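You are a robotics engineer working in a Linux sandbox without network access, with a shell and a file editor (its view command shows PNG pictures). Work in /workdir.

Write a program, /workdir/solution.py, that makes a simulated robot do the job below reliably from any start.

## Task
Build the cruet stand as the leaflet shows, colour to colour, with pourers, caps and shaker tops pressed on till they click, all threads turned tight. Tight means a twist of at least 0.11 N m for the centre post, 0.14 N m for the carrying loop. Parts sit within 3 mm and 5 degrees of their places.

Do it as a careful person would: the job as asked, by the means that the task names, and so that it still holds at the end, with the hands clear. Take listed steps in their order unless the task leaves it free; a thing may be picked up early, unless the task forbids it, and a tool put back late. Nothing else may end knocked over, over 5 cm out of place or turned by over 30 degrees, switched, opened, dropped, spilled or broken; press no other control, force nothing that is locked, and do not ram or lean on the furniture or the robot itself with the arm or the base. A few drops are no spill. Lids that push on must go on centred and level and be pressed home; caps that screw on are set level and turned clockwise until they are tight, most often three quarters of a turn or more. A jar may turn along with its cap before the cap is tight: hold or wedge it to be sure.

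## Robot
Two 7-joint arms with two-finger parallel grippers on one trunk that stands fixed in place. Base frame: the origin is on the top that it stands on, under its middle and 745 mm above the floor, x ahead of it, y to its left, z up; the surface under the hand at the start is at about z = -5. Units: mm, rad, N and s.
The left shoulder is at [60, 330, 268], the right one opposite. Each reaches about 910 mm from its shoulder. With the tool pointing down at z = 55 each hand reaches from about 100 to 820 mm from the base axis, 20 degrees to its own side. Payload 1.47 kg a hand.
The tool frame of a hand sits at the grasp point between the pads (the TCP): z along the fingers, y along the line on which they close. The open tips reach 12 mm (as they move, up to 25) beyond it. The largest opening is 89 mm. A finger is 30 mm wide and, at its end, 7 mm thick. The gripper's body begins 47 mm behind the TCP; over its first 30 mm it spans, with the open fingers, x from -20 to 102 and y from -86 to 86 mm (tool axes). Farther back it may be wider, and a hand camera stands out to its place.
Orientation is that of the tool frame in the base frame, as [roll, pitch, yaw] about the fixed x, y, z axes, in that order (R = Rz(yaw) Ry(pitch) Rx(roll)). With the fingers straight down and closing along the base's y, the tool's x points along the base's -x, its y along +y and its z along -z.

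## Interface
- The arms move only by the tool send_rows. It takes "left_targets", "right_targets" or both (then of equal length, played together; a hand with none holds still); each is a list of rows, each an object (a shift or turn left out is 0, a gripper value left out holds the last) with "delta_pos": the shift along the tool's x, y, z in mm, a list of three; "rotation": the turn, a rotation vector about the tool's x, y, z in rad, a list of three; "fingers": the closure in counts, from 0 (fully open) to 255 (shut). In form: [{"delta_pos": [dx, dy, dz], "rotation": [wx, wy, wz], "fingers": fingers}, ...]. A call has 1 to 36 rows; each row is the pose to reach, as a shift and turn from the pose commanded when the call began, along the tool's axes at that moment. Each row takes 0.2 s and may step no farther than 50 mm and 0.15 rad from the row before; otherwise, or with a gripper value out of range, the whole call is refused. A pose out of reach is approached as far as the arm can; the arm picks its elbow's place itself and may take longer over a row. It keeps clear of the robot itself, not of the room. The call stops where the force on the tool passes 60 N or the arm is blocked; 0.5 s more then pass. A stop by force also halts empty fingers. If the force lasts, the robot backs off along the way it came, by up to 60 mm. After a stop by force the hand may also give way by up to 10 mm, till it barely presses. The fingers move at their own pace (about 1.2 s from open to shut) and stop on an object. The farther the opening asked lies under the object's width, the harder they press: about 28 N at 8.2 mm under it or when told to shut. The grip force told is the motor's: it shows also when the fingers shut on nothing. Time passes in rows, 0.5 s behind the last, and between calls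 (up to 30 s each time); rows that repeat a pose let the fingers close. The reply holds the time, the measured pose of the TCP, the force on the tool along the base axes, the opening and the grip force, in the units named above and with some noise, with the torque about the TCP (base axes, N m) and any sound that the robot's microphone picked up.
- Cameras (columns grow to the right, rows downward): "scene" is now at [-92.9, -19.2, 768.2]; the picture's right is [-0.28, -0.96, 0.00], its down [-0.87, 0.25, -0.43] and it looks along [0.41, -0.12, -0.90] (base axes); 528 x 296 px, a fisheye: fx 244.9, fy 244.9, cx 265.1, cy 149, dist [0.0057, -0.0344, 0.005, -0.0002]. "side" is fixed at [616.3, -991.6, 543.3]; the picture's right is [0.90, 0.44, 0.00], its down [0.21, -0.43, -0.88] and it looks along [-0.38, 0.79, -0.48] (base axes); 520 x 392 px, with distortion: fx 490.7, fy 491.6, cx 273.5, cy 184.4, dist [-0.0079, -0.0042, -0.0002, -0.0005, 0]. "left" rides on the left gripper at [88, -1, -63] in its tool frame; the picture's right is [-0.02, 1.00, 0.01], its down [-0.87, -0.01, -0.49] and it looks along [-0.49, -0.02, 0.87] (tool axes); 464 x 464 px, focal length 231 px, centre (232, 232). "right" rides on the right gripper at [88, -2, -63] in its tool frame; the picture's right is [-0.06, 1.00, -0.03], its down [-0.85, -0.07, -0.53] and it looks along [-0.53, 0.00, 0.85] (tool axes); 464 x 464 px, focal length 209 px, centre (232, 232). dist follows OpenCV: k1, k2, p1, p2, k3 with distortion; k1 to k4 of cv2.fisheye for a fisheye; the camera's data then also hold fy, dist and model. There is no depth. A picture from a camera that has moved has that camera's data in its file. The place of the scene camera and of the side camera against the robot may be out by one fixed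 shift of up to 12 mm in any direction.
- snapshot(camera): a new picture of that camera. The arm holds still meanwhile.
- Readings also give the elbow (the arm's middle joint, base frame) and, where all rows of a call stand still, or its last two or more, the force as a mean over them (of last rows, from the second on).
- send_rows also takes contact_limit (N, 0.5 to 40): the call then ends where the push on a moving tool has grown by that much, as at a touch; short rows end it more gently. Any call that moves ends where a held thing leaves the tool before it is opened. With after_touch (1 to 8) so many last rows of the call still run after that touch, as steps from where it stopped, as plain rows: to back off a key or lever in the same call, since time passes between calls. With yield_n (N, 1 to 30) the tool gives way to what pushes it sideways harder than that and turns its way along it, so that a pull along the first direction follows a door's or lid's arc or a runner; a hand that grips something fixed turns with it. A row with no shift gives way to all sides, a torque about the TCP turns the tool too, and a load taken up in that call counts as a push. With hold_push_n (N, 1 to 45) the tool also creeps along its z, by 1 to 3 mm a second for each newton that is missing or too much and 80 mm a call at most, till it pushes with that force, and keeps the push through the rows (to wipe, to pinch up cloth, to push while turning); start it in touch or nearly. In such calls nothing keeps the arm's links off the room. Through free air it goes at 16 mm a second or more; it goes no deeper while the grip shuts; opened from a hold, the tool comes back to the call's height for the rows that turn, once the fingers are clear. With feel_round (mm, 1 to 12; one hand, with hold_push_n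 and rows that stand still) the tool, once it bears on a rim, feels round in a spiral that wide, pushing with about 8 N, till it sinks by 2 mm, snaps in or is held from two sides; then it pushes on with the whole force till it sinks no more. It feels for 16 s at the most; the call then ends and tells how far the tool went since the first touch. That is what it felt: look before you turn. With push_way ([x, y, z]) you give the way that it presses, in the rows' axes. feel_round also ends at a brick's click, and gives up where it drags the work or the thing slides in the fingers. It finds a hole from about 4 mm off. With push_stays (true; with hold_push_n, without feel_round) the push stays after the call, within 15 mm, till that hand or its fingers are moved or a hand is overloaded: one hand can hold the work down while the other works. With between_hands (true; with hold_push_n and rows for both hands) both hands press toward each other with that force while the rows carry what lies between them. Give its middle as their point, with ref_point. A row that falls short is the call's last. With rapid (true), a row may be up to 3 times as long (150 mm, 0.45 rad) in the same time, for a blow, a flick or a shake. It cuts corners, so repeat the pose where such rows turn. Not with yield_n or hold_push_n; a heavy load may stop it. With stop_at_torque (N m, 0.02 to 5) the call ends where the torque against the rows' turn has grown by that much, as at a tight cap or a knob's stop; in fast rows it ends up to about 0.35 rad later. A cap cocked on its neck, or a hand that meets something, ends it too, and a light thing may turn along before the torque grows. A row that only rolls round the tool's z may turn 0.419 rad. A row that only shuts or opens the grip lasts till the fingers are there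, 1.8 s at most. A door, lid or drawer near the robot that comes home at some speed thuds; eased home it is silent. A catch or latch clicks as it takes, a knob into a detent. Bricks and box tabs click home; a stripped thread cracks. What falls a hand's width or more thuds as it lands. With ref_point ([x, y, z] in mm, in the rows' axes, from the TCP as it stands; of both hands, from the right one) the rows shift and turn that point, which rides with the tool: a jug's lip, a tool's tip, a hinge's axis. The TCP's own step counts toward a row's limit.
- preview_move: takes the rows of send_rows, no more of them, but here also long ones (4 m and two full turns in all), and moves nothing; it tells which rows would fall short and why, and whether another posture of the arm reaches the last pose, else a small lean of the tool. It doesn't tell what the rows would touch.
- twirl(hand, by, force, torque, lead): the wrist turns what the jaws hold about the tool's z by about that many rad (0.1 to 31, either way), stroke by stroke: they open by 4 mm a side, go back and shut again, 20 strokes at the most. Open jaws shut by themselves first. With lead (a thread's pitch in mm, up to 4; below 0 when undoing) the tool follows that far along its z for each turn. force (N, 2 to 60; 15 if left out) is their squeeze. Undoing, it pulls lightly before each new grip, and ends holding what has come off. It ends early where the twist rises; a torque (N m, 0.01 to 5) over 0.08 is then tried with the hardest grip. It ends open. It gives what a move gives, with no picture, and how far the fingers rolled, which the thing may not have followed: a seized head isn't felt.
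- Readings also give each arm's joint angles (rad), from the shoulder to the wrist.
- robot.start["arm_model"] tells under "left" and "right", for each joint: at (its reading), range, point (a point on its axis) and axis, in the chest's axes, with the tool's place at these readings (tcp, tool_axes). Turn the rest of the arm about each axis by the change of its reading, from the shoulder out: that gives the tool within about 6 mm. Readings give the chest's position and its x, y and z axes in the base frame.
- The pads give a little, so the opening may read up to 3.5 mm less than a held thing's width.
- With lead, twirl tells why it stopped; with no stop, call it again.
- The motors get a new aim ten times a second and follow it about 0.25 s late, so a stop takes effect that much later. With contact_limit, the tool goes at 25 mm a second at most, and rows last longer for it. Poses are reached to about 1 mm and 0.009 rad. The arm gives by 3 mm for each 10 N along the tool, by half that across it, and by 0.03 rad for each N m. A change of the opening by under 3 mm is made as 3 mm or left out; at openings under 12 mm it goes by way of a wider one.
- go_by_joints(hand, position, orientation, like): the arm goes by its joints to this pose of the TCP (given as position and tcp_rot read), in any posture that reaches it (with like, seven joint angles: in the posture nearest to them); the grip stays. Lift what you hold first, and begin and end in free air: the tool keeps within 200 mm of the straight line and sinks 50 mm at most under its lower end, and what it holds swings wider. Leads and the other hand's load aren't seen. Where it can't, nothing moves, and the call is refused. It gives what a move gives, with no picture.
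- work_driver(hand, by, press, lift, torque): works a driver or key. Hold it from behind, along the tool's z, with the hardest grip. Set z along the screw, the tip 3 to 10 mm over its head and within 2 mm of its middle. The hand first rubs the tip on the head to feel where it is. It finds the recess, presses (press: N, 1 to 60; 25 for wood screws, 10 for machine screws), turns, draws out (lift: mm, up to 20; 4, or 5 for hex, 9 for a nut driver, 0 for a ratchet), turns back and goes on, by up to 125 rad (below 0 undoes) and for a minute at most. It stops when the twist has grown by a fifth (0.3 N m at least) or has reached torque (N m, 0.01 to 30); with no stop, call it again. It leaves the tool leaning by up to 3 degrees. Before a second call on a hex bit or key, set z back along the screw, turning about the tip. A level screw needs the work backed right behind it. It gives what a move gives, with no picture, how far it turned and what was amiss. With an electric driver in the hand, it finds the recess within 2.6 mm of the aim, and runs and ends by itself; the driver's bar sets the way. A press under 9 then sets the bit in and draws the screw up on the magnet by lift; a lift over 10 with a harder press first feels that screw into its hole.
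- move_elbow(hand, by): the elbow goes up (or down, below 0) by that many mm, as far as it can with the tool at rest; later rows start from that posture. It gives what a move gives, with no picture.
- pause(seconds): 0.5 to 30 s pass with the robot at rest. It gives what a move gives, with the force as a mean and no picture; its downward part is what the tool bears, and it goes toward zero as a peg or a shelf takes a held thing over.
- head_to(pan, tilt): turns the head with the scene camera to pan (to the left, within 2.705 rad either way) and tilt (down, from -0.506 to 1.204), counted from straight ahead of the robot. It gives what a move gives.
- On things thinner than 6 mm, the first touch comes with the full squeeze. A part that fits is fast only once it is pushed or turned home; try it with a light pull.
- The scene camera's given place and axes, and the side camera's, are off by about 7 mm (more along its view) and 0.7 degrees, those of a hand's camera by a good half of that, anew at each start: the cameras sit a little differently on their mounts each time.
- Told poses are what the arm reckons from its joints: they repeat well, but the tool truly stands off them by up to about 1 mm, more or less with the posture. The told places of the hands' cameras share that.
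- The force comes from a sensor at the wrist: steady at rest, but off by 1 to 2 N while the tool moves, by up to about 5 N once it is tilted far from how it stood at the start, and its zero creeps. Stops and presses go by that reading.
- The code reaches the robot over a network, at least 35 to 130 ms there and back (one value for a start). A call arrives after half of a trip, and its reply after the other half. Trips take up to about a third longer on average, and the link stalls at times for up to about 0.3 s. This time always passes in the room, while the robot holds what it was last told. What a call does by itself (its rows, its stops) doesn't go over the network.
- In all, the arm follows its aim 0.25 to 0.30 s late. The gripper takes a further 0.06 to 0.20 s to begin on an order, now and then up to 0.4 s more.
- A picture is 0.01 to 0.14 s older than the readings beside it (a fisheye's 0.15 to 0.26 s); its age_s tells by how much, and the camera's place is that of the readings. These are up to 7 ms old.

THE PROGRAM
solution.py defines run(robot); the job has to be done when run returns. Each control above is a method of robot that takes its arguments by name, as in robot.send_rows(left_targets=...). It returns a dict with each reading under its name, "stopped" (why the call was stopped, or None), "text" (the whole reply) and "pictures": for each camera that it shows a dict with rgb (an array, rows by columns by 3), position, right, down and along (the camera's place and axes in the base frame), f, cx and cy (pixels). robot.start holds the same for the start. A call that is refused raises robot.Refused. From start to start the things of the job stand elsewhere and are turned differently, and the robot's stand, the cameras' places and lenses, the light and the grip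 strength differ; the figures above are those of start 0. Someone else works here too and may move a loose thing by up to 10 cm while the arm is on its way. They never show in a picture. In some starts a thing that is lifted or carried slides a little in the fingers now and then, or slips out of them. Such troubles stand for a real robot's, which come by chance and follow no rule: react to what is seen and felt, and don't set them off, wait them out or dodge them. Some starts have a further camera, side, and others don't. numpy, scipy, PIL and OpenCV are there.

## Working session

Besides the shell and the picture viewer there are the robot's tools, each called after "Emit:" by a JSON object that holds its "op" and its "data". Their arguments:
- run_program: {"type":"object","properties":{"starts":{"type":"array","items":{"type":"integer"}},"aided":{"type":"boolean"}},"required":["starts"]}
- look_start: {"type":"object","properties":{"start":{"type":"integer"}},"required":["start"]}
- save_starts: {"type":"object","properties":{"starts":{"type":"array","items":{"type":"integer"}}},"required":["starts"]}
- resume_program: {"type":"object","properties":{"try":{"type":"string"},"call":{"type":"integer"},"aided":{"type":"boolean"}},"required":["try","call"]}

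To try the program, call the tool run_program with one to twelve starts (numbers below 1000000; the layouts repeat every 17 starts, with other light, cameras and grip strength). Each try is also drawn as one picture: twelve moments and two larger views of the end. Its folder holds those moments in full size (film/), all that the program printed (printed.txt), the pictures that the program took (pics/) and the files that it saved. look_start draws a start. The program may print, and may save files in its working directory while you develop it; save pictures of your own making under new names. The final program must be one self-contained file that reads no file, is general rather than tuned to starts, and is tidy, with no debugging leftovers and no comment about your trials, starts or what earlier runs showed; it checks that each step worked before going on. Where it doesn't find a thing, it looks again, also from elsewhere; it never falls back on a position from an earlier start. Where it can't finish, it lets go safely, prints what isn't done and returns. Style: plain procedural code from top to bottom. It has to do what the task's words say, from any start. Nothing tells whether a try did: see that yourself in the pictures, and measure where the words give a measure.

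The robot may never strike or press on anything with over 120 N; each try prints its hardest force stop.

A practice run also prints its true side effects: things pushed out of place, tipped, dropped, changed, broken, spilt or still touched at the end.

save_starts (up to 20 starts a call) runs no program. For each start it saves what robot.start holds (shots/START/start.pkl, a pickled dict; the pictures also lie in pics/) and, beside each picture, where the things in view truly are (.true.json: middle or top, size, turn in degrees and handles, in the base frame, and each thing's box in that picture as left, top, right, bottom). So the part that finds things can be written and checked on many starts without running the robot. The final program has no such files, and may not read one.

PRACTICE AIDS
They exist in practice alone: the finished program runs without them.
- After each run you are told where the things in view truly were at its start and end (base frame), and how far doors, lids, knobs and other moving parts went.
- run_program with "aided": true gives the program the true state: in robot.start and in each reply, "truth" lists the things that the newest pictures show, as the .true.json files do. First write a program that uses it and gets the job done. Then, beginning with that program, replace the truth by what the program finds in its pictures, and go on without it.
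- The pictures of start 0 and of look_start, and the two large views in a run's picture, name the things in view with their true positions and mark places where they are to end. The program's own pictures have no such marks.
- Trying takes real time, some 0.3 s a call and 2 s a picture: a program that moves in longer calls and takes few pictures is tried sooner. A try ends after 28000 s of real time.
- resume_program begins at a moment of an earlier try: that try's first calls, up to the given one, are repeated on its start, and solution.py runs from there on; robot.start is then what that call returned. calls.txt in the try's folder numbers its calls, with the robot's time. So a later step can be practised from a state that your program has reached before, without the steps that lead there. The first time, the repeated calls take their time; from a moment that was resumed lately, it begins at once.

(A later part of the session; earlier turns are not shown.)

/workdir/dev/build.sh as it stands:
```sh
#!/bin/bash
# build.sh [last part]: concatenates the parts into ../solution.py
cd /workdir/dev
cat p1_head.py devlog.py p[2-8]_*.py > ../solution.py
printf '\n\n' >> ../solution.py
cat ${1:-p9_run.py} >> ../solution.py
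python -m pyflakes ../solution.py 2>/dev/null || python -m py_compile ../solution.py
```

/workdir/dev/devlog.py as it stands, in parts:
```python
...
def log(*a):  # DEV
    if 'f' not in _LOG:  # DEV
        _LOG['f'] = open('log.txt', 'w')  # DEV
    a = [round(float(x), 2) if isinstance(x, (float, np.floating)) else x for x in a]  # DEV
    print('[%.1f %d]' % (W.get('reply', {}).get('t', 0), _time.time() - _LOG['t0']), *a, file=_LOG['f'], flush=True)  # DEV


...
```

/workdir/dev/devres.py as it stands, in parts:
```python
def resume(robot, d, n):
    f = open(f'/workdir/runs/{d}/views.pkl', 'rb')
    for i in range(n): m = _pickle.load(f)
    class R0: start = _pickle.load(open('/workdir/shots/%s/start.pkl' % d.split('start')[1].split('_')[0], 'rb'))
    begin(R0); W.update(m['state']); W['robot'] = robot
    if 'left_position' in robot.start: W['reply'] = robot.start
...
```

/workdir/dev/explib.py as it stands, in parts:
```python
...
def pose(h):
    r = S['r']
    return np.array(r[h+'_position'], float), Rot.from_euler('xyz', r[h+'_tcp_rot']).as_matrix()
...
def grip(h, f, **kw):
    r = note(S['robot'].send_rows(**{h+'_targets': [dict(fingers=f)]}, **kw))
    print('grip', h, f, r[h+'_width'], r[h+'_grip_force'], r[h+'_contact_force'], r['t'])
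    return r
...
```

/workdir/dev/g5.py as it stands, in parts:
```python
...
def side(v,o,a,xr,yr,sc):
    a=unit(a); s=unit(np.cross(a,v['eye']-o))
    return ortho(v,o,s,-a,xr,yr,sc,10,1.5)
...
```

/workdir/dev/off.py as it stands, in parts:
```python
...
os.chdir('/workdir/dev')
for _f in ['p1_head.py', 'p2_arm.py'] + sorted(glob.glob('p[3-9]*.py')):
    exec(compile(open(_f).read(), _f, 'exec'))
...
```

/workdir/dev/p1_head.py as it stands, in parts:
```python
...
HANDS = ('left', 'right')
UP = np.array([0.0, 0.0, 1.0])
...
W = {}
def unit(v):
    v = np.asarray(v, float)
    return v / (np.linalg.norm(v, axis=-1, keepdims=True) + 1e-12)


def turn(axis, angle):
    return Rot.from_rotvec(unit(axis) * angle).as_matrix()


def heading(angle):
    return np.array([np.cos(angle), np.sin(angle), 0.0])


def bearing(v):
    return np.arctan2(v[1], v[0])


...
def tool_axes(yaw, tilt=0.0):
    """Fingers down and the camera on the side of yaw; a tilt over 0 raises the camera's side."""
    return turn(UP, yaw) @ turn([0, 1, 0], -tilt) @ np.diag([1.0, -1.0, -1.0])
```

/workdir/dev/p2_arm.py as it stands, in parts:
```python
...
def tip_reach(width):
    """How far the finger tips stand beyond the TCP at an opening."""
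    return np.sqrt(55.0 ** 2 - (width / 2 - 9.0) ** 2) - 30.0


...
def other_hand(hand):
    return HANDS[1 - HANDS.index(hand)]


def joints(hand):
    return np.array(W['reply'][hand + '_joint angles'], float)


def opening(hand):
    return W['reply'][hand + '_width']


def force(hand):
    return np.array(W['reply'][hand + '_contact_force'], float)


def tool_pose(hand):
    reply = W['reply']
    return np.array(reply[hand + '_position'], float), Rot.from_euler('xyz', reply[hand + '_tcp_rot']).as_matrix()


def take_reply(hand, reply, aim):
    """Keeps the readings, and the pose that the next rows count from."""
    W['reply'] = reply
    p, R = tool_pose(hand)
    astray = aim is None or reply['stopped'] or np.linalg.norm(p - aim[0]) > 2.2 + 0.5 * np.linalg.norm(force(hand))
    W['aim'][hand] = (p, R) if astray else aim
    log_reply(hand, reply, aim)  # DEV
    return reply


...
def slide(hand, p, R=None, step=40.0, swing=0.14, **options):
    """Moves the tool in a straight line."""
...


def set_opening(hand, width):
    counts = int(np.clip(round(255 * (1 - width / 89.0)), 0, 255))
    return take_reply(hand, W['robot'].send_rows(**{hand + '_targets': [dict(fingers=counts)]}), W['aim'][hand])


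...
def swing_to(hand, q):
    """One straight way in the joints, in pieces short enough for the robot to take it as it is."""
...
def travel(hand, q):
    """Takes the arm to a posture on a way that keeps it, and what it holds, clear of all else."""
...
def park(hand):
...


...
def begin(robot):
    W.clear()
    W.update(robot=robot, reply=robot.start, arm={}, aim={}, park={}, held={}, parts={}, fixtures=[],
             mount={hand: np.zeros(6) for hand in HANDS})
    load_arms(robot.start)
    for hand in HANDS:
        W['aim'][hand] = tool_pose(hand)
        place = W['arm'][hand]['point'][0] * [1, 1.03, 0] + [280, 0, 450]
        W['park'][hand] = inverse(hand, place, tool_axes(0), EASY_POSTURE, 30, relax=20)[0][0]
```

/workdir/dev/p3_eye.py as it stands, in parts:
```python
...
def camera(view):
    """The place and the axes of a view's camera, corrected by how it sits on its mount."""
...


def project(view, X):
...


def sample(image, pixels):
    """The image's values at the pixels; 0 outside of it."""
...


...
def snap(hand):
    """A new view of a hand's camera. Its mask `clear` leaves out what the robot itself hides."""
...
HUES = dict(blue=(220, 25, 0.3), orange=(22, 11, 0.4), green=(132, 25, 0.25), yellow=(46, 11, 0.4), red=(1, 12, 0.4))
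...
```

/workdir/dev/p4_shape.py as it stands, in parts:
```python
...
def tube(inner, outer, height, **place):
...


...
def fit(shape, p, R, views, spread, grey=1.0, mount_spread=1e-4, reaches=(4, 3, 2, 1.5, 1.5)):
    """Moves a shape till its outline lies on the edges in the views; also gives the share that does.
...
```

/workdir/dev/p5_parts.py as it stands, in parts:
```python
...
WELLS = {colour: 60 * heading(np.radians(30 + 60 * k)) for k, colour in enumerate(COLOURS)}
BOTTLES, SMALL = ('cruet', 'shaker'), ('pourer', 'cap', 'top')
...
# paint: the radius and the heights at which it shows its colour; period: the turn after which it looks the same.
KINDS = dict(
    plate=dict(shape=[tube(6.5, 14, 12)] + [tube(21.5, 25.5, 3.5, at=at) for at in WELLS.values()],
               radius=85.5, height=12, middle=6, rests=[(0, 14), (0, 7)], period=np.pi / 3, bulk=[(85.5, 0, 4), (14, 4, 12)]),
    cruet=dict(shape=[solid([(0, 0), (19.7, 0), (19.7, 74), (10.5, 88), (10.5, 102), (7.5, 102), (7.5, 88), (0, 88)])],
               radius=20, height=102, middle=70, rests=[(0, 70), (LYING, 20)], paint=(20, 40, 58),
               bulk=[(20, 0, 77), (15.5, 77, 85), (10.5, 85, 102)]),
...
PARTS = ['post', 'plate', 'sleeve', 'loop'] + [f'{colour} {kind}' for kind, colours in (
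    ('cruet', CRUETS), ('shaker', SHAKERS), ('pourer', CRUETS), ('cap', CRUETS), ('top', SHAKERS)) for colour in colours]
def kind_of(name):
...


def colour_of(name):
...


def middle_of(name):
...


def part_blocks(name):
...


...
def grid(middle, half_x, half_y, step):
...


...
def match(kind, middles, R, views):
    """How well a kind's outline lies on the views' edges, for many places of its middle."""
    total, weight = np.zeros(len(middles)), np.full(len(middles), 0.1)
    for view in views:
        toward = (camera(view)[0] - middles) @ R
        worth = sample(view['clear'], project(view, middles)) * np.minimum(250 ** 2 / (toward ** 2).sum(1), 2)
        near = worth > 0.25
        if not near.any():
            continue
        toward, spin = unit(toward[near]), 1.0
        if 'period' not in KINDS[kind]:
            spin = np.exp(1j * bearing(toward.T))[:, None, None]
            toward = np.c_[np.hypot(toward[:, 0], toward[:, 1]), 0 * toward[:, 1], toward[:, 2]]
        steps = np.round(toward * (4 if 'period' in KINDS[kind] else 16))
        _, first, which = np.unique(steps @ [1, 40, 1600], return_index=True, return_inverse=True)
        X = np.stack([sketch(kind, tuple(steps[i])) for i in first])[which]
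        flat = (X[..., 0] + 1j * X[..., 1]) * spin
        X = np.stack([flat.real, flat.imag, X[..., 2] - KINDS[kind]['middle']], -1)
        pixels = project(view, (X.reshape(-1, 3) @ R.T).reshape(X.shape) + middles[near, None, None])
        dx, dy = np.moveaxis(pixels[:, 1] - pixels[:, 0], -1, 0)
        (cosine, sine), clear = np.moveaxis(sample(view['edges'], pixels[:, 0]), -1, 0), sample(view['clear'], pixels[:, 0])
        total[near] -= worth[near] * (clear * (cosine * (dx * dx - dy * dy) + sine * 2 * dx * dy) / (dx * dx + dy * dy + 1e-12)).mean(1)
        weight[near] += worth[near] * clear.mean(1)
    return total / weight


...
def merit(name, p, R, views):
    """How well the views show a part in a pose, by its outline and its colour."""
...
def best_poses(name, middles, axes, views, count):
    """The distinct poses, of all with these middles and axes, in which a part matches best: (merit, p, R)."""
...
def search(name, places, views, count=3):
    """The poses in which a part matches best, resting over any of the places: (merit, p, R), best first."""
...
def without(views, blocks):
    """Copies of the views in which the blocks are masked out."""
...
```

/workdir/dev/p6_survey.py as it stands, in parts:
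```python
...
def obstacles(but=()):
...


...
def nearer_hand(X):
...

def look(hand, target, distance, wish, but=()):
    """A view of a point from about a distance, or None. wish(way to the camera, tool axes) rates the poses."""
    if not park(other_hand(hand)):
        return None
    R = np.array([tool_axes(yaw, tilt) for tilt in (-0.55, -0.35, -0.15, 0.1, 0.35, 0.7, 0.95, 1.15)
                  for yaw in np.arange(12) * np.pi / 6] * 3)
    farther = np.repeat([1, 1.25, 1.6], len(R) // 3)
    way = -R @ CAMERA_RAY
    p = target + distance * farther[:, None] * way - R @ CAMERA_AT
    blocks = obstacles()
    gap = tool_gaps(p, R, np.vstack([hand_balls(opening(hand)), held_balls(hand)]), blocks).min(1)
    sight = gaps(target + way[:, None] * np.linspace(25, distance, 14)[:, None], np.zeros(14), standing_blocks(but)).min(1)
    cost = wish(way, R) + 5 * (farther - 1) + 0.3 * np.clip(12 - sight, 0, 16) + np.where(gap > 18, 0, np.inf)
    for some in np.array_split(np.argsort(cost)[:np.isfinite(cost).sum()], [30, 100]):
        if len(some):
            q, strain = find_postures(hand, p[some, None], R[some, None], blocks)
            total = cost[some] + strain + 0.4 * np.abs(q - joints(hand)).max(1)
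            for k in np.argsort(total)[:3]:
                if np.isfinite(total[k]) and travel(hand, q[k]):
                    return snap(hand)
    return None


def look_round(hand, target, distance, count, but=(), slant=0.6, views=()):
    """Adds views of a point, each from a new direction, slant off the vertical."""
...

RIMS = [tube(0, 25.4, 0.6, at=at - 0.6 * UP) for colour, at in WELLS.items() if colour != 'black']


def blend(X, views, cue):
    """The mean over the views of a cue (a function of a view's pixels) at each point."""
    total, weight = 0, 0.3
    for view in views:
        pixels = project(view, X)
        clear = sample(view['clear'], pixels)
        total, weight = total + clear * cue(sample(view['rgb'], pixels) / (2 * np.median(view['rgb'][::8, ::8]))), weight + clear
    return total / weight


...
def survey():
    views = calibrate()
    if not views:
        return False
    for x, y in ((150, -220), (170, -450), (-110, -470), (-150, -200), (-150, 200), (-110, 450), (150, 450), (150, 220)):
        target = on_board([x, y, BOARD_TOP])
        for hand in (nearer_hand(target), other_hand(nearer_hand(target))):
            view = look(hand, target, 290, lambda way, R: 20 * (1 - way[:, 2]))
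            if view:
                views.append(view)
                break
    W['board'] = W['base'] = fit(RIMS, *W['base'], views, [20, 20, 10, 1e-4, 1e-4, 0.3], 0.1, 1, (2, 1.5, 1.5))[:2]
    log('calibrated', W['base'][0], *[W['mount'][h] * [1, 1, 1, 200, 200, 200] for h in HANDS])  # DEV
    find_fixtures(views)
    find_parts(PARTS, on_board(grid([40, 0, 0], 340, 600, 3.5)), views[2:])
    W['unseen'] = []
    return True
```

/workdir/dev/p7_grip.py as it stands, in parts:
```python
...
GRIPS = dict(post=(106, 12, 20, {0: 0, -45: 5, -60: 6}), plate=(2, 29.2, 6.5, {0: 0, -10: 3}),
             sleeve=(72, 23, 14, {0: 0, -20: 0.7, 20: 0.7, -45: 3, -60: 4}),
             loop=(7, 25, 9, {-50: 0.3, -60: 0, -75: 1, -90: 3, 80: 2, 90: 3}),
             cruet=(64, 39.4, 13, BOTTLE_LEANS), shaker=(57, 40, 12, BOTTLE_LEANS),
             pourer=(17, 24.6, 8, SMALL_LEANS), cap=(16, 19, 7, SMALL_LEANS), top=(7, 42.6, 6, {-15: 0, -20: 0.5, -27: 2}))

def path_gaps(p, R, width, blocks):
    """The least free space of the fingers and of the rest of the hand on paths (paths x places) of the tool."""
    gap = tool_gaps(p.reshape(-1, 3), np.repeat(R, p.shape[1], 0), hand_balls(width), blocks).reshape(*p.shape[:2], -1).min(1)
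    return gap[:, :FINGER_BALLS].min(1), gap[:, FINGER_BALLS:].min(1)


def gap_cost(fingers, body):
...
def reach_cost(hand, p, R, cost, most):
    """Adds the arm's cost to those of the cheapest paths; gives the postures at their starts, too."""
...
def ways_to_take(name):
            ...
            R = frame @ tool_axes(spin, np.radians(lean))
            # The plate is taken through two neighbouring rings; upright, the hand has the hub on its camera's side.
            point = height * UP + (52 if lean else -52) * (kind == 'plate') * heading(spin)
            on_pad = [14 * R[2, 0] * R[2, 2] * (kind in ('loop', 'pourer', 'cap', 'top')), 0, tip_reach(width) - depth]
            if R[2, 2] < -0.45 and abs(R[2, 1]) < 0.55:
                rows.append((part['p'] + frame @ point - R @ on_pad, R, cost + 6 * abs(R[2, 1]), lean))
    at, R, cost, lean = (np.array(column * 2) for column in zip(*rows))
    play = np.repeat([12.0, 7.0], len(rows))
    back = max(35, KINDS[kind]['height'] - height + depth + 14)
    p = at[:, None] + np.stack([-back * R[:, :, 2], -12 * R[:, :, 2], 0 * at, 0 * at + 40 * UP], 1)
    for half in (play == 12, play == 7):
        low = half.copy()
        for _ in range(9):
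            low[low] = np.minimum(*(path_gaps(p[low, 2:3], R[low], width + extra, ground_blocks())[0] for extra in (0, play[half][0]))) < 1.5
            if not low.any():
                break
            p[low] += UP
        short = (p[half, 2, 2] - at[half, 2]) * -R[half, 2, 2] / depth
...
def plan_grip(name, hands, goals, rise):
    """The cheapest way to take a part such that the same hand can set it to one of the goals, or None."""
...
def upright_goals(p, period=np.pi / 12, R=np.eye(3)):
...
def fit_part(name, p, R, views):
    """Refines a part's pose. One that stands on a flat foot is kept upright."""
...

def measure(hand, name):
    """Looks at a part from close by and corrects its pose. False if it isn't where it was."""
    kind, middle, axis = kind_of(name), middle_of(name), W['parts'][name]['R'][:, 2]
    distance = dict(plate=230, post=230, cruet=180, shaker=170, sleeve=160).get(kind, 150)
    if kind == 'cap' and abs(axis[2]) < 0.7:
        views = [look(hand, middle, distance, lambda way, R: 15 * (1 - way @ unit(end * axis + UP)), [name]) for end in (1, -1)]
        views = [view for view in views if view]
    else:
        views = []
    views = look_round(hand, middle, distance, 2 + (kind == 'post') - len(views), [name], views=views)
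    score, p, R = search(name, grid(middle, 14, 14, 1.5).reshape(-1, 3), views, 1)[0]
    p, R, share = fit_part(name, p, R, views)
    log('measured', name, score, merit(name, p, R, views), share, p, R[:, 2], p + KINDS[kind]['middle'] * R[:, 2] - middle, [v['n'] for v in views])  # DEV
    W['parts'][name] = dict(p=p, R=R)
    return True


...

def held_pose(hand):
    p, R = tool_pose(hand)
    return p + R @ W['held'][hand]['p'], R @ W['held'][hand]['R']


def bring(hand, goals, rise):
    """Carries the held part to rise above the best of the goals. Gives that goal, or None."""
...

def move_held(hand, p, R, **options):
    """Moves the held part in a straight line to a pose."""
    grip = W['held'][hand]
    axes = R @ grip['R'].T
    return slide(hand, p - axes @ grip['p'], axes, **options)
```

```bash
cd /workdir/dev && python - <<'E'
s=open('p7_grip.py').read()
s=s.replace("loop=(7, 25, 9, {-50: 0.3, -60: 0, -75: 1, -90: 3, 80: 2, 90: 3})","loop=(11, 25, 3.5, {-45: 0.3, -52: 0, -60: 0, -68: 1.5, -76: 4})")
a=s.index("def measure("); b=s.index("def held_pose")
s=s[:a]+'''def hole_shows(p, R, views):
    """How much plainer a dark hole shows at a cap's lower end than at its upper one."""
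    ring, total = np.array([R @ heading(a) for a in np.arange(12) * np.pi / 6]), 0
    for z, sign in ((0, 1), (KINDS['cap']['height'], -1)):
        end = p + z * R[:, 2]
        facing = [-sign * R[:, 2] @ unit(camera(view)[0] - end) for view in views]
        view = views[np.argmax(facing)]
        inner, outer = (np.median(sample(view['rgb'], project(view, end + r * ring)).max(1)) + 3 for r in (2, 6.3))
        total += sign * (np.log(outer / inner) if max(facing) > 0.35 else 0.2)
        log('   end', z, max(facing), inner, outer)  # DEV
    return total


def measure(hand, name):
    """Looks at a part from close by and corrects its pose. False if it isn't where it was."""
    kind, middle, axis = kind_of(name), middle_of(name), W['parts'][name]['R'][:, 2]
    distance = dict(plate=230, post=230, cruet=180, shaker=170, sleeve=160).get(kind, 150)
    ends = (1, -1) if kind == 'cap' and abs(axis[2]) < 0.7 else ()
    views = [look(hand, middle, distance, lambda way, R: 25 * (1 - way @ unit(end * axis + UP)), [name]) for end in ends]
    views = [view for view in views if view]
    views = look_round(hand, middle, distance, 2 + (kind == 'post') - len(views), [name], views=views)
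    if not views:
        return False
    score, p, R = search(name, grid(middle, 14, 14, 1.5).reshape(-1, 3), views, 1)[0]
    p, R, share = fit_part(name, p, R, views)
    if kind == 'cap' and hole_shows(p, R, views) < 0:
        p, R, share = fit_part(name, p + KINDS[kind]['height'] * R[:, 2], R * [1, -1, -1], views)
    log('measured', name, score, merit(name, p, R, views), share, p, R[:, 2], p + KINDS[kind]['middle'] * R[:, 2] - middle, [v['n'] for v in views])  # DEV
    if merit(name, p, R, views) < 0.3:
        return False
    W['parts'][name] = dict(p=p, R=R)
    return True


def holds(hand):
    return abs(opening(hand) + 1 - GRIPS[kind_of(W['held'][hand]['name'])][1]) < 4.5


def take(name, plan):
    """Picks a part up as planned. False if it has gone, or if the grip fails."""
    hand, part, (above, _, at, lifted) = plan['hand'], W['parts'][name], plan['path']
    set_opening(hand, plan['width'])
    if not (park(other_hand(hand)) and travel(hand, plan['q'])):
        return False
    score = best_poses(name, grid(middle_of(name), 4, 4, 1).reshape(-1, 3), [part['R']], [snap(hand)], 1)[0][0]
    log('still there', name, score)  # DEV
    if score < 0.2:
        return False
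    if feel_to(hand, at, plan['R'], 5) < 3:
        set_opening(hand, 0)
        p, R = tool_pose(hand)
        # The pads put the part's axis midway between them.
        axis = R.T @ part['R'][:, 2]
        square = Rot.from_rotvec(np.cross(axis, unit(axis * [1, 0, 1]))).as_matrix()
        W['held'][hand] = dict(name=name, p=(part['p'] - p) @ R * [1, 0, 1], R=square @ R.T @ part['R'])
        if holds(hand):
            check_grip(hand)  # DEV
            slide(hand, lifted, step=20)
        if holds(hand):
            return True
        del W['held'][hand]
        set_opening(hand, plan['width'] + 6)
    slide(hand, above, step=20)
    return False


def check_grip(hand):
    """Looks how the part sits in the fingers."""
    grip, view, (p, R) = W['held'][hand], snap(hand), tool_pose(hand)
    name, kind = grip['name'], kind_of(grip['name'])
    own = [dict(view, place=(view['place'] - p) @ R, axes=R.T @ view['axes'])]
    p1, R1, share = fit(KINDS[kind]['shape'], grip['p'], grip['R'], own, [3, 1, 3, 0.01, 0.1, 0.01])
    log('in hand', name, p1 - grip['p'], np.degrees(np.cross(grip['R'][:, 2], R1[:, 2])), share, merit(name, grip['p'], grip['R'], own), merit(name, p1, R1, own))  # DEV
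    return view


'''+s[b:]
a=s.index("def move_held")
s=s[:a]+'''def tool_for(hand, p, R):
    """The tool's pose that puts the held part in a pose."""
    axes = R @ W['held'][hand]['R'].T
    return p - axes @ W['held'][hand]['p'], axes


def let_go(hand):
    """Opens the fingers a little and draws them off the part."""
    p, R = held_pose(hand)
    name = W['held'].pop(hand)['name']
    W['parts'][name] = dict(p=p, R=R)
    draw_off(hand, GRIPS[kind_of(name)][1] + 8, way_back(kind_of(name)))


def draw_off(hand, width, way):
    set_opening(hand, width)
    p, R = W['aim'][hand]
    slide(hand, p - way * R[:, 2], step=20)
'''
s=s.replace("    back = max(35, KINDS[kind]['height'] - height + depth + 14)\n","").replace("-back * R[:, :, 2]","-way_back(kind) * R[:, :, 2]")
s=s.replace("def path_gaps(",'''def way_back(kind):
    """How far the tool has to stand back from its grip to be clear of the part."""
    height, _, depth, _ = GRIPS[kind]
    return 35 if kind == 'loop' else max(35, KINDS[kind]['height'] - height + depth + 14)


def path_gaps(''')
open('p7_grip.py','w').write(s)

s=open('p2_arm.py').read()
s=s.replace("def set_opening(hand, width):\n",'''def feel_to(hand, p, R, limit, step=5.0):
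    """Moves the tool in a straight line till it bears on something. Gives how far it stays short."""
    way, free = unit(p - W['aim'][hand][0]), force(hand)
    for _ in range(5):
        if not slide(hand, p, R, step, contact_limit=limit)['stopped']:
            break
        if (free - force(hand)) @ way > 0.5 * limit or np.linalg.norm(free - force(hand)) > 2.5 * limit:
            break
    return (p - tool_pose(hand)[0]) @ way


def set_opening(hand, width):
    if abs(opening(hand) - width) < 1.5:
        return
''').replace("    return take_reply(hand, W['robot'].send_rows(**{hand + '_targets': [dict(fingers","    take_reply(hand, W['robot'].send_rows(**{hand + '_targets': [dict(fingers")
s=s.replace("    W['reply'] = reply\n","    W['reply'] = reply\n    W['clicked'] |= 'click' in reply['text']\n").replace("parts={}, fixtures=[],","parts={}, mounted=[], fixtures=[], clicked=False,")
open('p2_arm.py','w').write(s)

s=open('p5_parts.py').read()
s=s.replace("KINDS = dict(\n","""KINDS = dict(
    base=dict(shape=[tube(0, 25.4, 0.6, at=WELLS[colour] - 0.6 * UP) for colour in HUES], middle=0, period=2 * np.pi),
""")
open('p5_parts.py','w').write(s)
s=open('p6_survey.py').read()
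a=s.index("RIMS = ["); b=s.index("def blend")
s=s[:a]+"RIMS = KINDS['base']['shape']\n\n\n"+s[b:]
s=s.replace("""        return None
    R = np.array([tool_axes""","""        return None
    R = np.array([tool_axes""")
s=s.replace("""    W['unseen'] = []
    return True""","""    W['unseen'] = []
    for hand in (other_hand(nearer_hand(W['base'][0])), nearer_hand(W['base'][0])):
        views += look_round(hand, W['base'][0], 140, 2)
    W['board'] = W['base'] = fit(RIMS, *W['base'], without(views, [b for name in W['parts'] for b in part_blocks(name)]), [20, 20, 10, 1e-4, 1e-4, 0.3], 0.1, 1, (3, 2, 1.5, 1.5))[:2]
    log('calibrated', W['base'][0], *[W['mount'][h] * [1, 1, 1, 200, 200, 200] for h in HANDS])  # DEV
    return True""")
open('p6_survey.py','w').write(s)
E
cat > p8_job.py <<'E'


# ---------------------------------------------------------------- the stand

# For each kind: the height of its seat over the wells' rims; and, over that seat, the height to which it is
# carried, the one at which it meets a rim if it is off centre, and the most at which it rests once it is in.
SEATS = dict(post=(-4.6, 30, 12, 5.5), plate=(28.6, 125, 110, 3), sleeve=(40.6, 112, 98, 3), loop=(129.6, 24, 10, 5.5),
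             cruet=(-4, 115, 37, 2.5), shaker=(-4, 115, 37, 2.5), pourer=(88, 25, 10, 7.5), cap=(108, 32, 19, 14), top=(65, 45, 9, 7))


def carrier_of(name):
    """The bottle on which a small part belongs."""
    return colour_of(name) + (' shaker' if kind_of(name) == 'top' else ' cruet')


def seat_of(name):
    kind, (p, R) = kind_of(name), W['base']
    height = p[2] + SEATS[kind][0]
    if kind in SMALL:
        bottle = W['parts'][carrier_of(name)]
        p = bottle['p'] + KINDS[kind_of(carrier_of(name))]['height'] * bottle['R'][:, 2]
    elif kind in BOTTLES:
        p = p + R @ WELLS[colour_of(name)]
    return np.r_[p[:2], height]


def refit(name, p, R, views, reach, twist=0.0):
    """Finds an upright thing again near a pose, at the same height: (merit, p, R)."""
    kind = kind_of(name)
    axes = [turn(UP, yaw) @ R for yaw in np.arange(-twist, twist + 0.01, 0.04)]
    _, p, R = best_poses(name, grid(p + KINDS[kind]['middle'] * R[:, 2], reach, reach, 1.5).reshape(-1, 3), axes, views, 1)[0]
    p, R, _ = fit(KINDS[kind]['shape'], p, R, views, [3, 3, 0.3, 1e-4, 1e-4, 0.1], 0.1 if name == 'base' else 1.0)
    return merit(name, p, R, views), p, R


def move_stand(before, after):
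    """Lets the base and all that it bears follow one of its parts from one pose to another."""
    R = after[1] @ before[1].T
    shift = after[0] - R @ before[0]
    W['base'] = (R @ W['base'][0] + shift, R @ W['base'][1])
    for name in W['mounted']:
        W['parts'][name] = dict(p=R @ W['parts'][name]['p'] + shift, R=R @ W['parts'][name]['R'])


def find_stand(views):
    """Corrects the stand's pose, and the plate's turn on it."""
    views = without(views, [b for name in W['mounted'] if name != 'plate' for b in part_blocks(name)])
    laden = any(kind_of(name) in BOTTLES for name in W['mounted'])
    if not laden:
        score, p, R = refit('base', *W['base'], views, 9, 0.4)
        log('base', score, p - W['base'][0], np.degrees(bearing(R[:, 0])))  # DEV
        if score > 0.2:
            move_stand(W['base'], (np.r_[p[:2], W['base'][0][2]], R))
    if 'plate' in W['mounted']:
        plate = W['parts']['plate']
        score, p, R = refit('plate', plate['p'], plate['R'], views, 6, 0.12 if laden else 0.52)
        log('plate', score, p - W['base'][0], np.degrees(bearing(R[:, 0])))  # DEV
        if score > 0.2:
            if laden:
                move_stand((plate['p'], plate['R']), (np.r_[p[:2], plate['p'][2]], R))
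            W['parts']['plate'] = dict(p=p, R=R)


def inspect(hand, name):
    """Looks at the stand and tells whether a part sits in its place."""
    kind, part = kind_of(name), W['parts'][name]
    seat = seat_of(name)
    W['parts'][name] = dict(p=seat, R=turn(UP, bearing(part['R'][:, 0])))
    W['mounted'].append(name)
    set_opening(hand, 89)
    target = np.r_[seat[:2], W['base'][0][2] + min(SEATS[kind][0] + KINDS[kind]['middle'], 90)]
    W['views'] = views = look_round(hand, target, 170 if kind in SMALL else 200, 2, W['mounted'])
    find_stand(views)
    part = W['parts'][name]
    p, R, _ = fit(KINDS[kind]['shape'], part['p'], part['R'], views, [3, 3, 3, 0.05, 0.05, 0.2])
    off = p - seat_of(name)
    log('INSPECT', name, merit(name, p, R, views), off, np.degrees(np.arccos(R[2, 2])), [v['n'] for v in views])  # DEV
    if merit(name, p, R, views) > 0.15 and np.linalg.norm(off) < 5:
        if kind in BOTTLES:
            W['parts'][name] = dict(p=p, R=R)
        return True
    W['mounted'].remove(name)
    return False


# ---------------------------------------------------------------- setting, pressing and turning

POKES = [(0, 0), (1, 0), (-1, 0), (0, 1), (0, -1), (2, 0), (-2, 0), (1, 1), (-1, -1), (1, -1), (-1, 1), (3, 0), (-3, 0)]


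def set_in(hand, p, R):
    """Lowers the held part onto its seat; where it meets a rim, it tries again a little to the side."""
    _, _, entry, rest = SEATS[kind_of(W['held'][hand]['name'])]
    at, axes = tool_for(hand, p, R)
    across = unit(axes[:, 1] * [1, 1, 0])
    for x, y in POKES:
        aim = at + 2.2 * (x * np.cross(across, UP) + y * across)
        slide(hand, aim + (entry + 5) * UP, axes, step=12)
        height = feel_to(hand, aim - 5 * UP, axes, 4, 3.0) - 5
        log('poke', x, y, height)  # DEV
        if height < rest or not holds(hand):
            return holds(hand)
        slide(hand, aim + (entry + 5) * UP, axes, step=12)
    return False


def reach_for(hands, name, at, R, cost, width):
    """Brings an empty hand to 35 mm before the best of some tool poses at a part. Gives the hand and that pose."""
    p = np.stack([at - 35 * R[:, :, 2], at], 1)
    cost = cost + gap_cost(*path_gaps(p, R, width, obstacles([name])))
    cost[path_gaps(p, R, width, part_blocks(name))[1] < 3] = np.inf
    for hand in hands:
        q, total = reach_cost(hand, p, R, cost, 48)
        for k in np.argsort(total)[:min(3, np.isfinite(total).sum())]:
            set_opening(hand, width)
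            if park(other_hand(hand)) and travel(hand, q[k]):
                return hand, at[k], R[k]
    return None, None, None


# For each small part: the height at which the finger tips press it, and their opening.
PRESSES = dict(pourer=(20, 12.5), cap=(23, 0), top=(13, 12.5))


def press(hand, name):
    """Presses a part down with the finger tips, harder and harder, till it clicks."""
    height, width = PRESSES[kind_of(name)]
    tilts = np.repeat([0, -0.12, -0.25], 24)
    R = np.array([tool_axes(k * np.pi / 12, tilt) for k, tilt in enumerate(tilts)])
    at = seat_of(name) + height * UP - tip_reach(width) * R[:, :, 2]
    hand, at, R = reach_for((hand, other_hand(hand)), name, at, R, -12 * tilts, width)
    if not hand:
        return False
    slide(hand, at + (SEATS[kind_of(name)][3] + 8) * UP, R, step=12)
    short = feel_to(hand, at - 5 * UP, R, 4, 3.0)
    log('press touch', short - 5)  # DEV
    while not W['clicked'] and force(hand)[2] < 46 and W['aim'][hand][0][2] > at[2] - 22:
        slide(hand, W['aim'][hand][0] - 3 * UP, step=1.5)
    slide(hand, at + 40 * UP, R, step=15)
    return W['clicked']


def twist(hand, angle, step, **options):
    """Turns the tool clockwise about the upright through the TCP. True if the torque stopped it."""
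    down, count = -W['aim'][hand][1][2], int(np.ceil(angle / step))
    rows = [dict(rotation=(down * angle * (k + 1) / count).tolist()) for k in range(count)]
    if 'hold_push_n' in options:
        options['push_way'] = down.tolist()
    reply = take_reply(hand, W['robot'].send_rows(**{hand + '_targets': rows}, **options), None)
    return 'torque' in (reply['stopped'] or '')


def run_down(hand, width):
    """Spins a thread down from above in half turns, till it begins to bind. Ends with the fingers shut."""
    q, yaw = joints(hand), bearing(tool_pose(hand)[1][:, 0])
    for _ in range(12):
        back = q[6] + yaw - bearing(tool_pose(hand)[1][:, 0])
        set_opening(hand, width)
        if not swing_to(hand, np.r_[q[:6], (back + 2.95) % np.pi - 2.95]):
            break
        set_opening(hand, 0)
        if opening(hand) < 2:
            break
        if twist(hand, np.pi, 0.25, stop_at_torque=0.06):
            return True
    return False
E
cat > e9.py <<'E'
exec(open('/workdir/dev/devres.py').read())
def step(name):
    kind = kind_of(name); rise = SEATS[kind][1]
    goals = upright_goals(seat_of(name), np.pi / 3 if name == 'plate' else np.pi / 12, W['base'][1])
    first = nearer_hand(middle_of(name))
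    plan = plan_grip(name, (first, other_hand(first)), goals, rise)
    hand = plan['hand'] if plan else first
    set_opening(hand, 89)
    assert measure(hand, name)
    plan = plan_grip(name, (hand, other_hand(hand)), goals, rise); hand = plan['hand']
    assert take(name, plan)
    goal = bring(hand, goals, rise)
    check_grip(hand); W['clicked'] = False
    assert set_in(hand, *goal)
    return hand
def run(robot):
    begin(robot); survey()
    hand = step('post')
    p, R = held_pose(hand); W['held'].pop(hand); W['parts']['post'] = dict(p=seat_of('post'), R=np.eye(3))
    assert run_down(hand, 30)
    draw_off(hand, 30, 70)
    R = np.array([tool_axes(k * np.pi / 12, tilt) for tilt in (-0.62, -0.7) for k in range(24)])
    hand, at, R = reach_for((hand, other_hand(hand)), 'post', seat_of('post') + 22 * UP - 16 * R[:, :, 2], R, np.zeros(48), 32)
    snap(hand); feel_to(hand, at, R, 5); set_opening(hand, 0); snap(hand)
    for k in range(6): twist(hand, 0.08, 0.02, hold_push_n=8, ref_point=[0, 0, 16])
    draw_off(hand, 32, 40)
    inspect(hand, 'post')
    for name in ('plate', 'sleeve'):
        hand = step(name); let_go(hand); inspect(hand, name)
    hand = step('loop'); snap(hand); let_go(hand); inspect(hand, 'loop')
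E
./build.sh e9.py
```

```text
(no output)
```

Emit:
{"op": "run_program", "data": {"starts": [0]}}

```text
start 0: the program ran to its end; ended at 349 s after 210 calls; force stops 0; side effects: none; picture: runs/015_start0/film.png
truly, at the start (base frame, mm): ring plate middle [413.0, 128.0, 17.0], turned -36.0 degrees; wooden sleeve middle [365.0, -325.0, 48.0], turned 89.0 degrees; soy cruet middle [495.0, -334.0, 54.0], turned -63.0 degrees; vinegar cruet middle [370.0, -596.0, 54.0], turned -5.0 degrees; chilli cruet middle [286.0, 279.0, 54.0], turned -12.0 degrees; sesame cruet middle [419.0, -445.0, 54.0], turned -16.0 degrees; pepper shaker middle [294.0, 144.0, 42.0], turned 29.0 degrees; spice shaker middle [519.0, -486.0, 42.0], turned 120.0 degrees; centre post middle [318.0, -8.0, 75.0], turned -154.0 degrees; carrying loop middle [470.0, -197.0, 12.0], turned -103.0 degrees; black pourer middle [236.0, -595.0, 16.0], turned -125.0 degrees; black spout cap middle [101.0, 128.0, 5.0], turned -81.0 degrees; blue pourer middle [240.0, 105.0, 16.0], turned 180.0 degrees; blue spout cap middle [144.0, -606.0, 4.0], turned 154.0 degrees; red pourer middle [271.0, -379.0, 16.0], turned 69.0 degrees; red spout cap middle [147.0, 275.0, 13.0], turned 70.0 degrees
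truly, at the end (base frame, mm): ring plate middle [286.0, -158.0, 55.0], turned -85.0 degrees; wooden sleeve middle [286.0, -157.0, 106.0], turned 153.0 degrees; soy cruet middle [495.0, -334.0, 54.0], turned -63.0 degrees; vinegar cruet middle [370.0, -596.0, 54.0], turned -5.0 degrees; chilli cruet middle [286.0, 279.0, 54.0], turned -12.0 degrees; sesame cruet middle [419.0, -445.0, 54.0], turned -16.0 degrees; pepper shaker middle [294.0, 144.0, 42.0], turned 29.0 degrees; spice shaker middle [519.0, -486.0, 42.0], turned 120.0 degrees; centre post middle [286.0, -158.0, 87.0], turned -150.0 degrees; carrying loop middle [286.0, -158.0, 185.0], turned -98.0 degrees; black pourer middle [236.0, -595.0, 16.0], turned -125.0 degrees; black spout cap middle [101.0, 128.0, 5.0], turned -81.0 degrees; blue pourer middle [240.0, 105.0, 16.0], turned 180.0 degrees; blue spout cap middle [144.0, -606.0, 4.0], turned 154.0 degrees; red pourer middle [271.0, -379.0, 16.0], turned 69.0 degrees; red spout cap middle [147.0, 275.0, 13.0], turned 70.0 degrees
```

```bash
cd /workdir && dev/lg | grep -v "found\|snap" | awk '$1>95' | grep -v ' \. .*F \[-\?0[^ ]* -\?0[^ ]* -\?[01][^ ]*\].*[0-9]$' | cut -c1-180
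```

```text
104 measured post 0.5 0.5 0.47 [318.16 -7.69 3.65] [-0. -0. 1.] [1.19 0.4 -0.07] [25, 26, 27]
104 grip post right 0 0.03 0.33 0.65 [0.76 -0.14 0.14 2.33 0.02 0.95 1.42]
108 still there post 0.51
113 in hand post [-2.38 0.9 3.68] [-0.63 -0.46 -0.] 0.44 0.56 0.57
117 in hand post [-2.01 0.61 2.07] [-0.54 -0.59 -0.] 0.48 0.56 0.58
120 . right [285.8 -157.5 129.3] e [-0.03 -0.16 7.98] F [0.1 0. 0.1] T [0.01 0.02 0.] w 11.5 27.7 stopped in row 7: touch
121 . right [285.8 -157.5 129.3] e [-0.03 -0.16 7.98] F [0.1 -0.1 -0.1] T [0.01 0.04 0.] w 11.5 28.3 stopped in row 2: touch
122 . right [285.8 -157.5 129.3] e [-0.03 -0.16 7.98] F [0.3 -0.1 0.3] T [0. 0.07 0.] w 11.5 27.9 stopped in row 2: touch
123 . right [285.8 -157.5 129.3] e [-0.03 -0.16 7.98] F [-0.2 0.3 0.3] T [-0.05 -0.01 0.] w 11.5 27.3 stopped in row 2: touch
124 . right [285.8 -157.5 129.3] e [-0.03 -0.16 7.98] F [0.1 0.2 0.2] T [-0.03 0.05 0.] w 11.5 28.2 stopped in row 2: touch
124 poke 0 0 2.98
136 . right [285.9 -157.9 128.3] e None F [1.4 0.9 -2.7] T [0.02 0.04 -0.02] w 11.5 27.8
147 . right [285.6 -157.9 128.6] e None F [1.1 0.8 -0.2] T [0.03 -0.02 0.] w 11.5 28.0
166 . right [285.7 -157.4 128.7] e [0.02 0.17 -0.63] F [0. -1.2 -0.3] T [0.04 0.06 -0.01] w 11.5 28.0
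171 . right [285.3 -157.6 128.4] e None F [1.1 1.3 -0.3] T [-0.01 0.01 -0.02] w 11.5 28.0
183 . right [285.3 -157.6 128.6] e None F [-1.6 2. -0.1] T [0.04 0.05 0.01] w 11.5 27.9
194 . right [285.8 -157.5 129.3] e None F [0.2 -0.2 0.1] T [-0.04 -0.01 -0.09] w 11.5 28.1 stopped in row 13: the torque grew by the amount asked
208 . right [294. -162.8 51.] e [0.14 -0.83 0.31] F [-0.6 -1.9 0.5] T [-0.09 0.02 0.04] w 18.0 28.1
209 . right [293.9 -163.2 51.1] e None F [-2.1 -0.3 6.5] T [-0.1 0.06 0.16] w 18.0 27.9
211 . right [293.9 -164.2 50.8] e None F [-2.1 -4.7 10.1] T [-0.12 0.12 0.27] w 18.0 28.2
212 . right [293.7 -165. 50.9] e None F [-1. -4.3 6.5] T [-0.06 0.1 0.25] w 18.0 27.6
213 . right [293.2 -165.4 50.6] e None F [-1.3 -4.3 7.1] T [-0.11 0.04 0.33] w 17.6 27.8
215 . right [292.7 -166.3 50.5] e None F [-1.9 -4.7 9.3] T [-0.09 0.07 0.37] w 17.6 27.8
216 . right [292.3 -166.8 50.7] e None F [1.1 -4.4 5.] T [-0.09 0.08 0.32] w 18.0 28.3
224 base -0.07 [-13.32 -9.8 0.05] -21.38
224 INSPECT post 0.51 [-0.43 -0.12 0.17] 0.2 [33, 34]
224 grip plate left 0 4.18 4.69 7.0 [0.36 -0.04 0.08 2.61 0.01 0.57 -0.7]
230 measured plate 0.65 0.73 0.45 [413.06 128.13 12.81] [0. 0. 1.] [-0.84 0.77 1.09] [35, 36]
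230 grip plate left 0 2.01 2.82 5.62 [0.36 -0.04 0.07 2.61 0.01 0.57 -0.72]
236 still there plate 0.52
240 in hand plate [0.19 -0.43 1.11] [0.18 -0.22 0.] 0.35 0.43 0.59
245 in hand plate [0.06 -0.6 1.05] [0.14 0. 0.] 0.4 0.35 0.56
255 . left [309.1 -111. 70.8] e [0.23 -0.26 6.65] F [0.4 0.1 0.5] T [-0.01 0.1 -0.03] w 27.5 28.0 stopped in row 35: touch
256 . left [309.2 -111. 70.6] e [0.33 -0.26 6.45] F [0.3 0.3 0.2] T [-0.04 0.07 -0.01] w 27.5 28.2 stopped in row 3: touch
257 . left [309. -111.1 70.8] e [0.13 -0.36 6.65] F [0. 0.5 0.] T [-0.03 0.04 -0.02] w 27.5 27.7 stopped in row 2: touch
258 . left [309.1 -111.1 70.7] e [0.23 -0.36 6.55] F [0. 0.6 0.3] T [-0.02 0.07 -0.04] w 27.5 27.8 stopped in row 3: touch
259 . left [309.1 -111.1 70.7] e [0.23 -0.36 6.55] F [-0.1 0.5 0.6] T [-0.01 0.06 -0.04] w 27.5 27.2 stopped in row 3: touch
259 poke 0 0 1.55
268 base 0.0 [-8.94 -6.48 0.07] -19.59
268 plate 0.0 [-7.9 -5.63 27.97] -27.19
268 INSPECT plate 0.64 [0.53 -0.72 1.66] 0.26 [40, 41]
268 grip sleeve right 0 0.0 0.38 1.95 [0.02 -0.43 0. 2.76 0. 0.82 0.02]
275 measured sleeve 0.75 0.8 0.62 [364.78 -325.3 3.57] [-0. 0. 1.] [0.69 -0.7 -0.16] [42, 43]
275 grip sleeve right 0 0.0 0.22 1.85 [-0.03 -0.43 0.05 2.75 0.03 0.82 0.83]
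279 still there sleeve 0.73
283 in hand sleeve [0.54 0.36 0.15] [-0.16 1.31 -0.] 0.5 0.68 0.66
286 in hand sleeve [0.6 0.31 -1.68] [-0.14 -0.67 -0.] 0.65 0.61 0.65
295 . right [286.6 -157.1 144.9] e [0.62 0.18 5.7] F [0.4 0.2 0.5] T [0. 0.05 0.] w 23.6 27.4 stopped in row 35: touch
296 . right [286.7 -157.2 144.9] e [0.72 0.08 5.7] F [0. -0.1 0.5] T [0.04 0.04 0.] w 23.6 28.1 stopped in row 2: touch
297 . right [286.6 -156.9 144.9] e [0.62 0.38 5.7] F [0.1 0.2 0.4] T [0.01 0.01 0.] w 23.6 27.6 stopped in row 2: touch
298 . right [286.6 -157.1 144.9] e [0.62 0.18 5.7] F [0.1 -0.1 0.6] T [0.04 0. 0.] w 23.6 27.5 stopped in row 2: touch
299 . right [286.7 -156.9 144.8] e [0.72 0.38 5.6] F [0.2 -0.4 1.] T [0.05 0.04 0.] w 23.6 27.9 stopped in row 2: touch
299 poke 0 0 0.6
307 base 0.0 [-8.71 -7.95 -0.] -16.49
307 plate 0.0 [-9.92 -7.92 28.75] -26.21
307 INSPECT sleeve 0.63 [0.81 0.3 0.96] 0.24 [47, 48]
307 grip loop right -68 1.5 3.55 4.39 [0.33 0.05 -0.01 2.59 -1.79 0.3 2.23]
307 grip loop right -60 1.26 3.57 4.1 [0.25 0.05 0.16 2.64 -2.03 0.47 2.54]
312 measured loop 0.45 0.47 0.31 [498.85 -204.7 19.98] [-0.95 0.21 -0.24] [-0.13 0.41 0.25] [49, 50]
312 grip loop right -60 1.12 3.17 3.59 [0.26 0.05 0.13 2.64 -2.08 0.44 2.61]
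320 still there loop 0.45
325 in hand loop [-0.02 -0.54 0.65] [-0.13 -4.01 0.22] 0.3 0.42 0.42
333 . right [307.8 -161.8 189.3] e [-0.04 0.07 -0.35] F [0.3 1.2 -0.3] T [-0.08 0.01 0.17] w 25.9 27.7
333 in hand loop [-7.8 -0.37 6.68] [-0.07 -7.12 0.11] 0.32 0.21 0.38
334 . right [307.8 -162.8 180.5] e [-0.04 -0.93 -0.15] F [0.3 1. 0.1] T [-0.08 -0.02 0.15] w 25.9 27.7
336 . right [308.3 -162.3 169.3] e [0.46 -0.43 8.65] F [0. 0.9 0.8] T [-0.09 -0.07 0.14] w 25.9 27.9 stopped in row 6: touch
337 . right [308.3 -162.3 169.3] e [0.46 -0.43 8.65] F [0.3 0.7 0.7] T [-0.04 0.05 0.13] w 25.9 27.6 stopped in row 2: touch
338 . right [308.4 -162.3 169.3] e [0.56 -0.43 8.65] F [-0.3 0.7 0.6] T [-0.05 0.06 0.14] w 25.9 28.1 stopped in row 2: touch
339 . right [308.4 -162.3 169.3] e [0.56 -0.43 8.65] F [-0.2 1. 0.8] T [-0.08 0.06 0.16] w 25.9 28.1 stopped in row 2: touch
340 . right [308.4 -162.3 169.3] e [0.56 -0.43 8.65] F [-0.4 1. 0.5] T [-0.07 0.04 0.16] w 25.9 27.6 stopped in row 2: touch
340 poke 0 0 3.65
342 . right [308.4 -162.3 169.3] e [0. 0. 0.] F [-0.3 1.3 0.] T [-0.1 -0.02 0.17] w 33.1 0.1
344 . right [337.9 -169. 186.7] e [-0.23 -0.64 -0.05] F [0.2 1. 0.4] T [-0.06 -0.04 0.14] w 88.7 0.0
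348 base 0.0 [-9.12 -9.26 -0.36] -16.02
348 plate 0.0 [-9.07 -8.35 28.66] -26.44
348 INSPECT loop 0.46 [-0.14 -0.54 3.93] 1.59 [55, 56]
```

```bash
cd /workdir/dev
python - <<'E'
s=open('p2_arm.py').read()
a=s.index("    way, free = unit("); b=s.index("def set_opening")
s=s[:a]+'''    way, short = unit(p - W['aim'][hand][0]), np.inf
    for _ in range(6):
        stopped = slide(hand, p, R, step, contact_limit=limit)['stopped']
        before, short = short, (p - tool_pose(hand)[0]) @ way
        if not stopped or before - short < 1:
            break
    return short


'''+s[b:]
open('p2_arm.py','w').write(s)
s=open('p5_parts.py').read()
s=s.replace("""        worth = sample(view['clear'], project(view, middles)) * np.minimum(250 ** 2 / (toward ** 2).sum(1), 2)
""","""        worth = sample(np.maximum(view['clear'], kind in ('base', 'plate')), project(view, middles))
        worth = worth * np.minimum(250 ** 2 / (toward ** 2).sum(1), 2)
""")
open('p5_parts.py','w').write(s)
s=open('p8_job.py').read()
s=s.replace("""        if kind in BOTTLES:
            W['parts'][name] = dict(p=p, R=R)
""","""        W['parts'][name] = dict(p=p, R=R)
""").replace("twist(hand, np.pi, 0.25, stop_at_torque=0.06)","twist(hand, np.pi, 0.13, stop_at_torque=0.06)")
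open('p8_job.py','w').write(s)
s=open('e9.py').read()
open('e10.py','w').write(s[:s.index('def run')]+'''def run(robot):
    resume(robot, '015_start0', 56); hand = 'right'
    W['mounted'].remove('loop'); inspect(hand, 'loop')
    part = W['parts']['loop']
    R = np.array([tool_axes(bearing(part['R'][:, 1]) + k * np.pi) for k in range(2)])
    hand, at, R = reach_for((hand, other_hand(hand)), 'loop', part['p'] + (25 + tip_reach(6)) * UP - 0 * R[:, :, 2], R, np.zeros(2), 52)
    snap(hand); feel_to(hand, at, R, 5)
    run_down(hand, 52); snap(hand)
    for k in range(12):
        twist(hand, 0.05, 0.025, hold_push_n=10)
        if W['reply'][hand + '_wrist_torque'][2] > 0.3: break
    draw_off(hand, 30, 45)
    W['mounted'].remove('loop'); inspect(hand, 'loop')
    for name in PARTS[4:10]:
        hand = step(name); let_go(hand); inspect(hand, name)
''')
E
./build.sh e10.py; cat > lq <<'E'
#!/bin/bash
# lq [dir]: log without plain moves
/workdir/dev/lg $1 | grep -v "found\|snap\|^[0-9]* grip" | grep -v ' \. .*F \[-\?[01][^ ]* -\?[01][^ ]* -\?[01]\.[^ ]*\].*[0-9]$' | cut -c1-170
E
chmod +x lq
```

```text
(no output)
```

Emit:
{"op": "resume_program", "data": {"try": "015_start0", "call": 210}}

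```text
start 0: the program crashed; ended at 672 s after 151 calls; force stops 0; side effects: none; picture: runs/016_start0/film.png
truly, at the start (base frame, mm): ring plate middle [413.0, 128.0, 17.0], turned -36.0 degrees; wooden sleeve middle [365.0, -325.0, 48.0], turned 89.0 degrees; soy cruet middle [495.0, -334.0, 54.0], turned -63.0 degrees; vinegar cruet middle [370.0, -596.0, 54.0], turned -5.0 degrees; chilli cruet middle [286.0, 279.0, 54.0], turned -12.0 degrees; sesame cruet middle [419.0, -445.0, 54.0], turned -16.0 degrees; pepper shaker middle [294.0, 144.0, 42.0], turned 29.0 degrees; spice shaker middle [519.0, -486.0, 42.0], turned 120.0 degrees; centre post middle [318.0, -8.0, 75.0], turned -154.0 degrees; carrying loop middle [470.0, -197.0, 12.0], turned -103.0 degrees; black pourer middle [236.0, -595.0, 16.0], turned -125.0 degrees; black spout cap middle [101.0, 128.0, 5.0], turned -81.0 degrees; blue pourer middle [240.0, 105.0, 16.0], turned 180.0 degrees; blue spout cap middle [144.0, -606.0, 4.0], turned 154.0 degrees; red pourer middle [271.0, -379.0, 16.0], turned 69.0 degrees; red spout cap middle [147.0, 275.0, 13.0], turned 70.0 degrees
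truly, at the end (base frame, mm): ring plate middle [287.0, -159.0, 55.0], turned -95.0 degrees; wooden sleeve middle [287.0, -158.0, 106.0], turned 144.0 degrees; soy cruet middle [292.0, -99.0, 66.0], turned 121.0 degrees; vinegar cruet middle [340.0, -133.0, 66.0], turned -40.0 degrees; chilli cruet middle [336.0, -193.0, 66.0], turned 13.0 degrees; sesame cruet middle [419.0, -445.0, 54.0], turned -16.0 degrees; pepper shaker middle [294.0, 144.0, 42.0], turned 29.0 degrees; spice shaker middle [519.0, -486.0, 42.0], turned 120.0 degrees; centre post middle [287.0, -158.0, 87.0], turned -159.0 degrees; carrying loop middle [287.0, -159.0, 179.0], turned -128.0 degrees; black pourer middle [234.0, -594.0, 15.0], turned 160.0 degrees; black spout cap middle [101.0, 128.0, 5.0], turned -81.0 degrees; blue pourer middle [240.0, 108.0, 15.0], turned 88.0 degrees; blue spout cap middle [144.0, -606.0, 4.0], turned 154.0 degrees; red pourer middle [268.0, -378.0, 15.0], turned 157.0 degrees; red spout cap middle [145.0, 277.0, 12.0], turned 143.0 degrees
Traceback (most recent call last):
  File "solution.py", line 1421, in run
    hand = step(name); let_go(hand); inspect(hand, name)
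  File "solution.py", line 1400, in step
    assert measure(hand, name)
           ~~~~~~~^^^^^^^^^^^^
AssertionError
```

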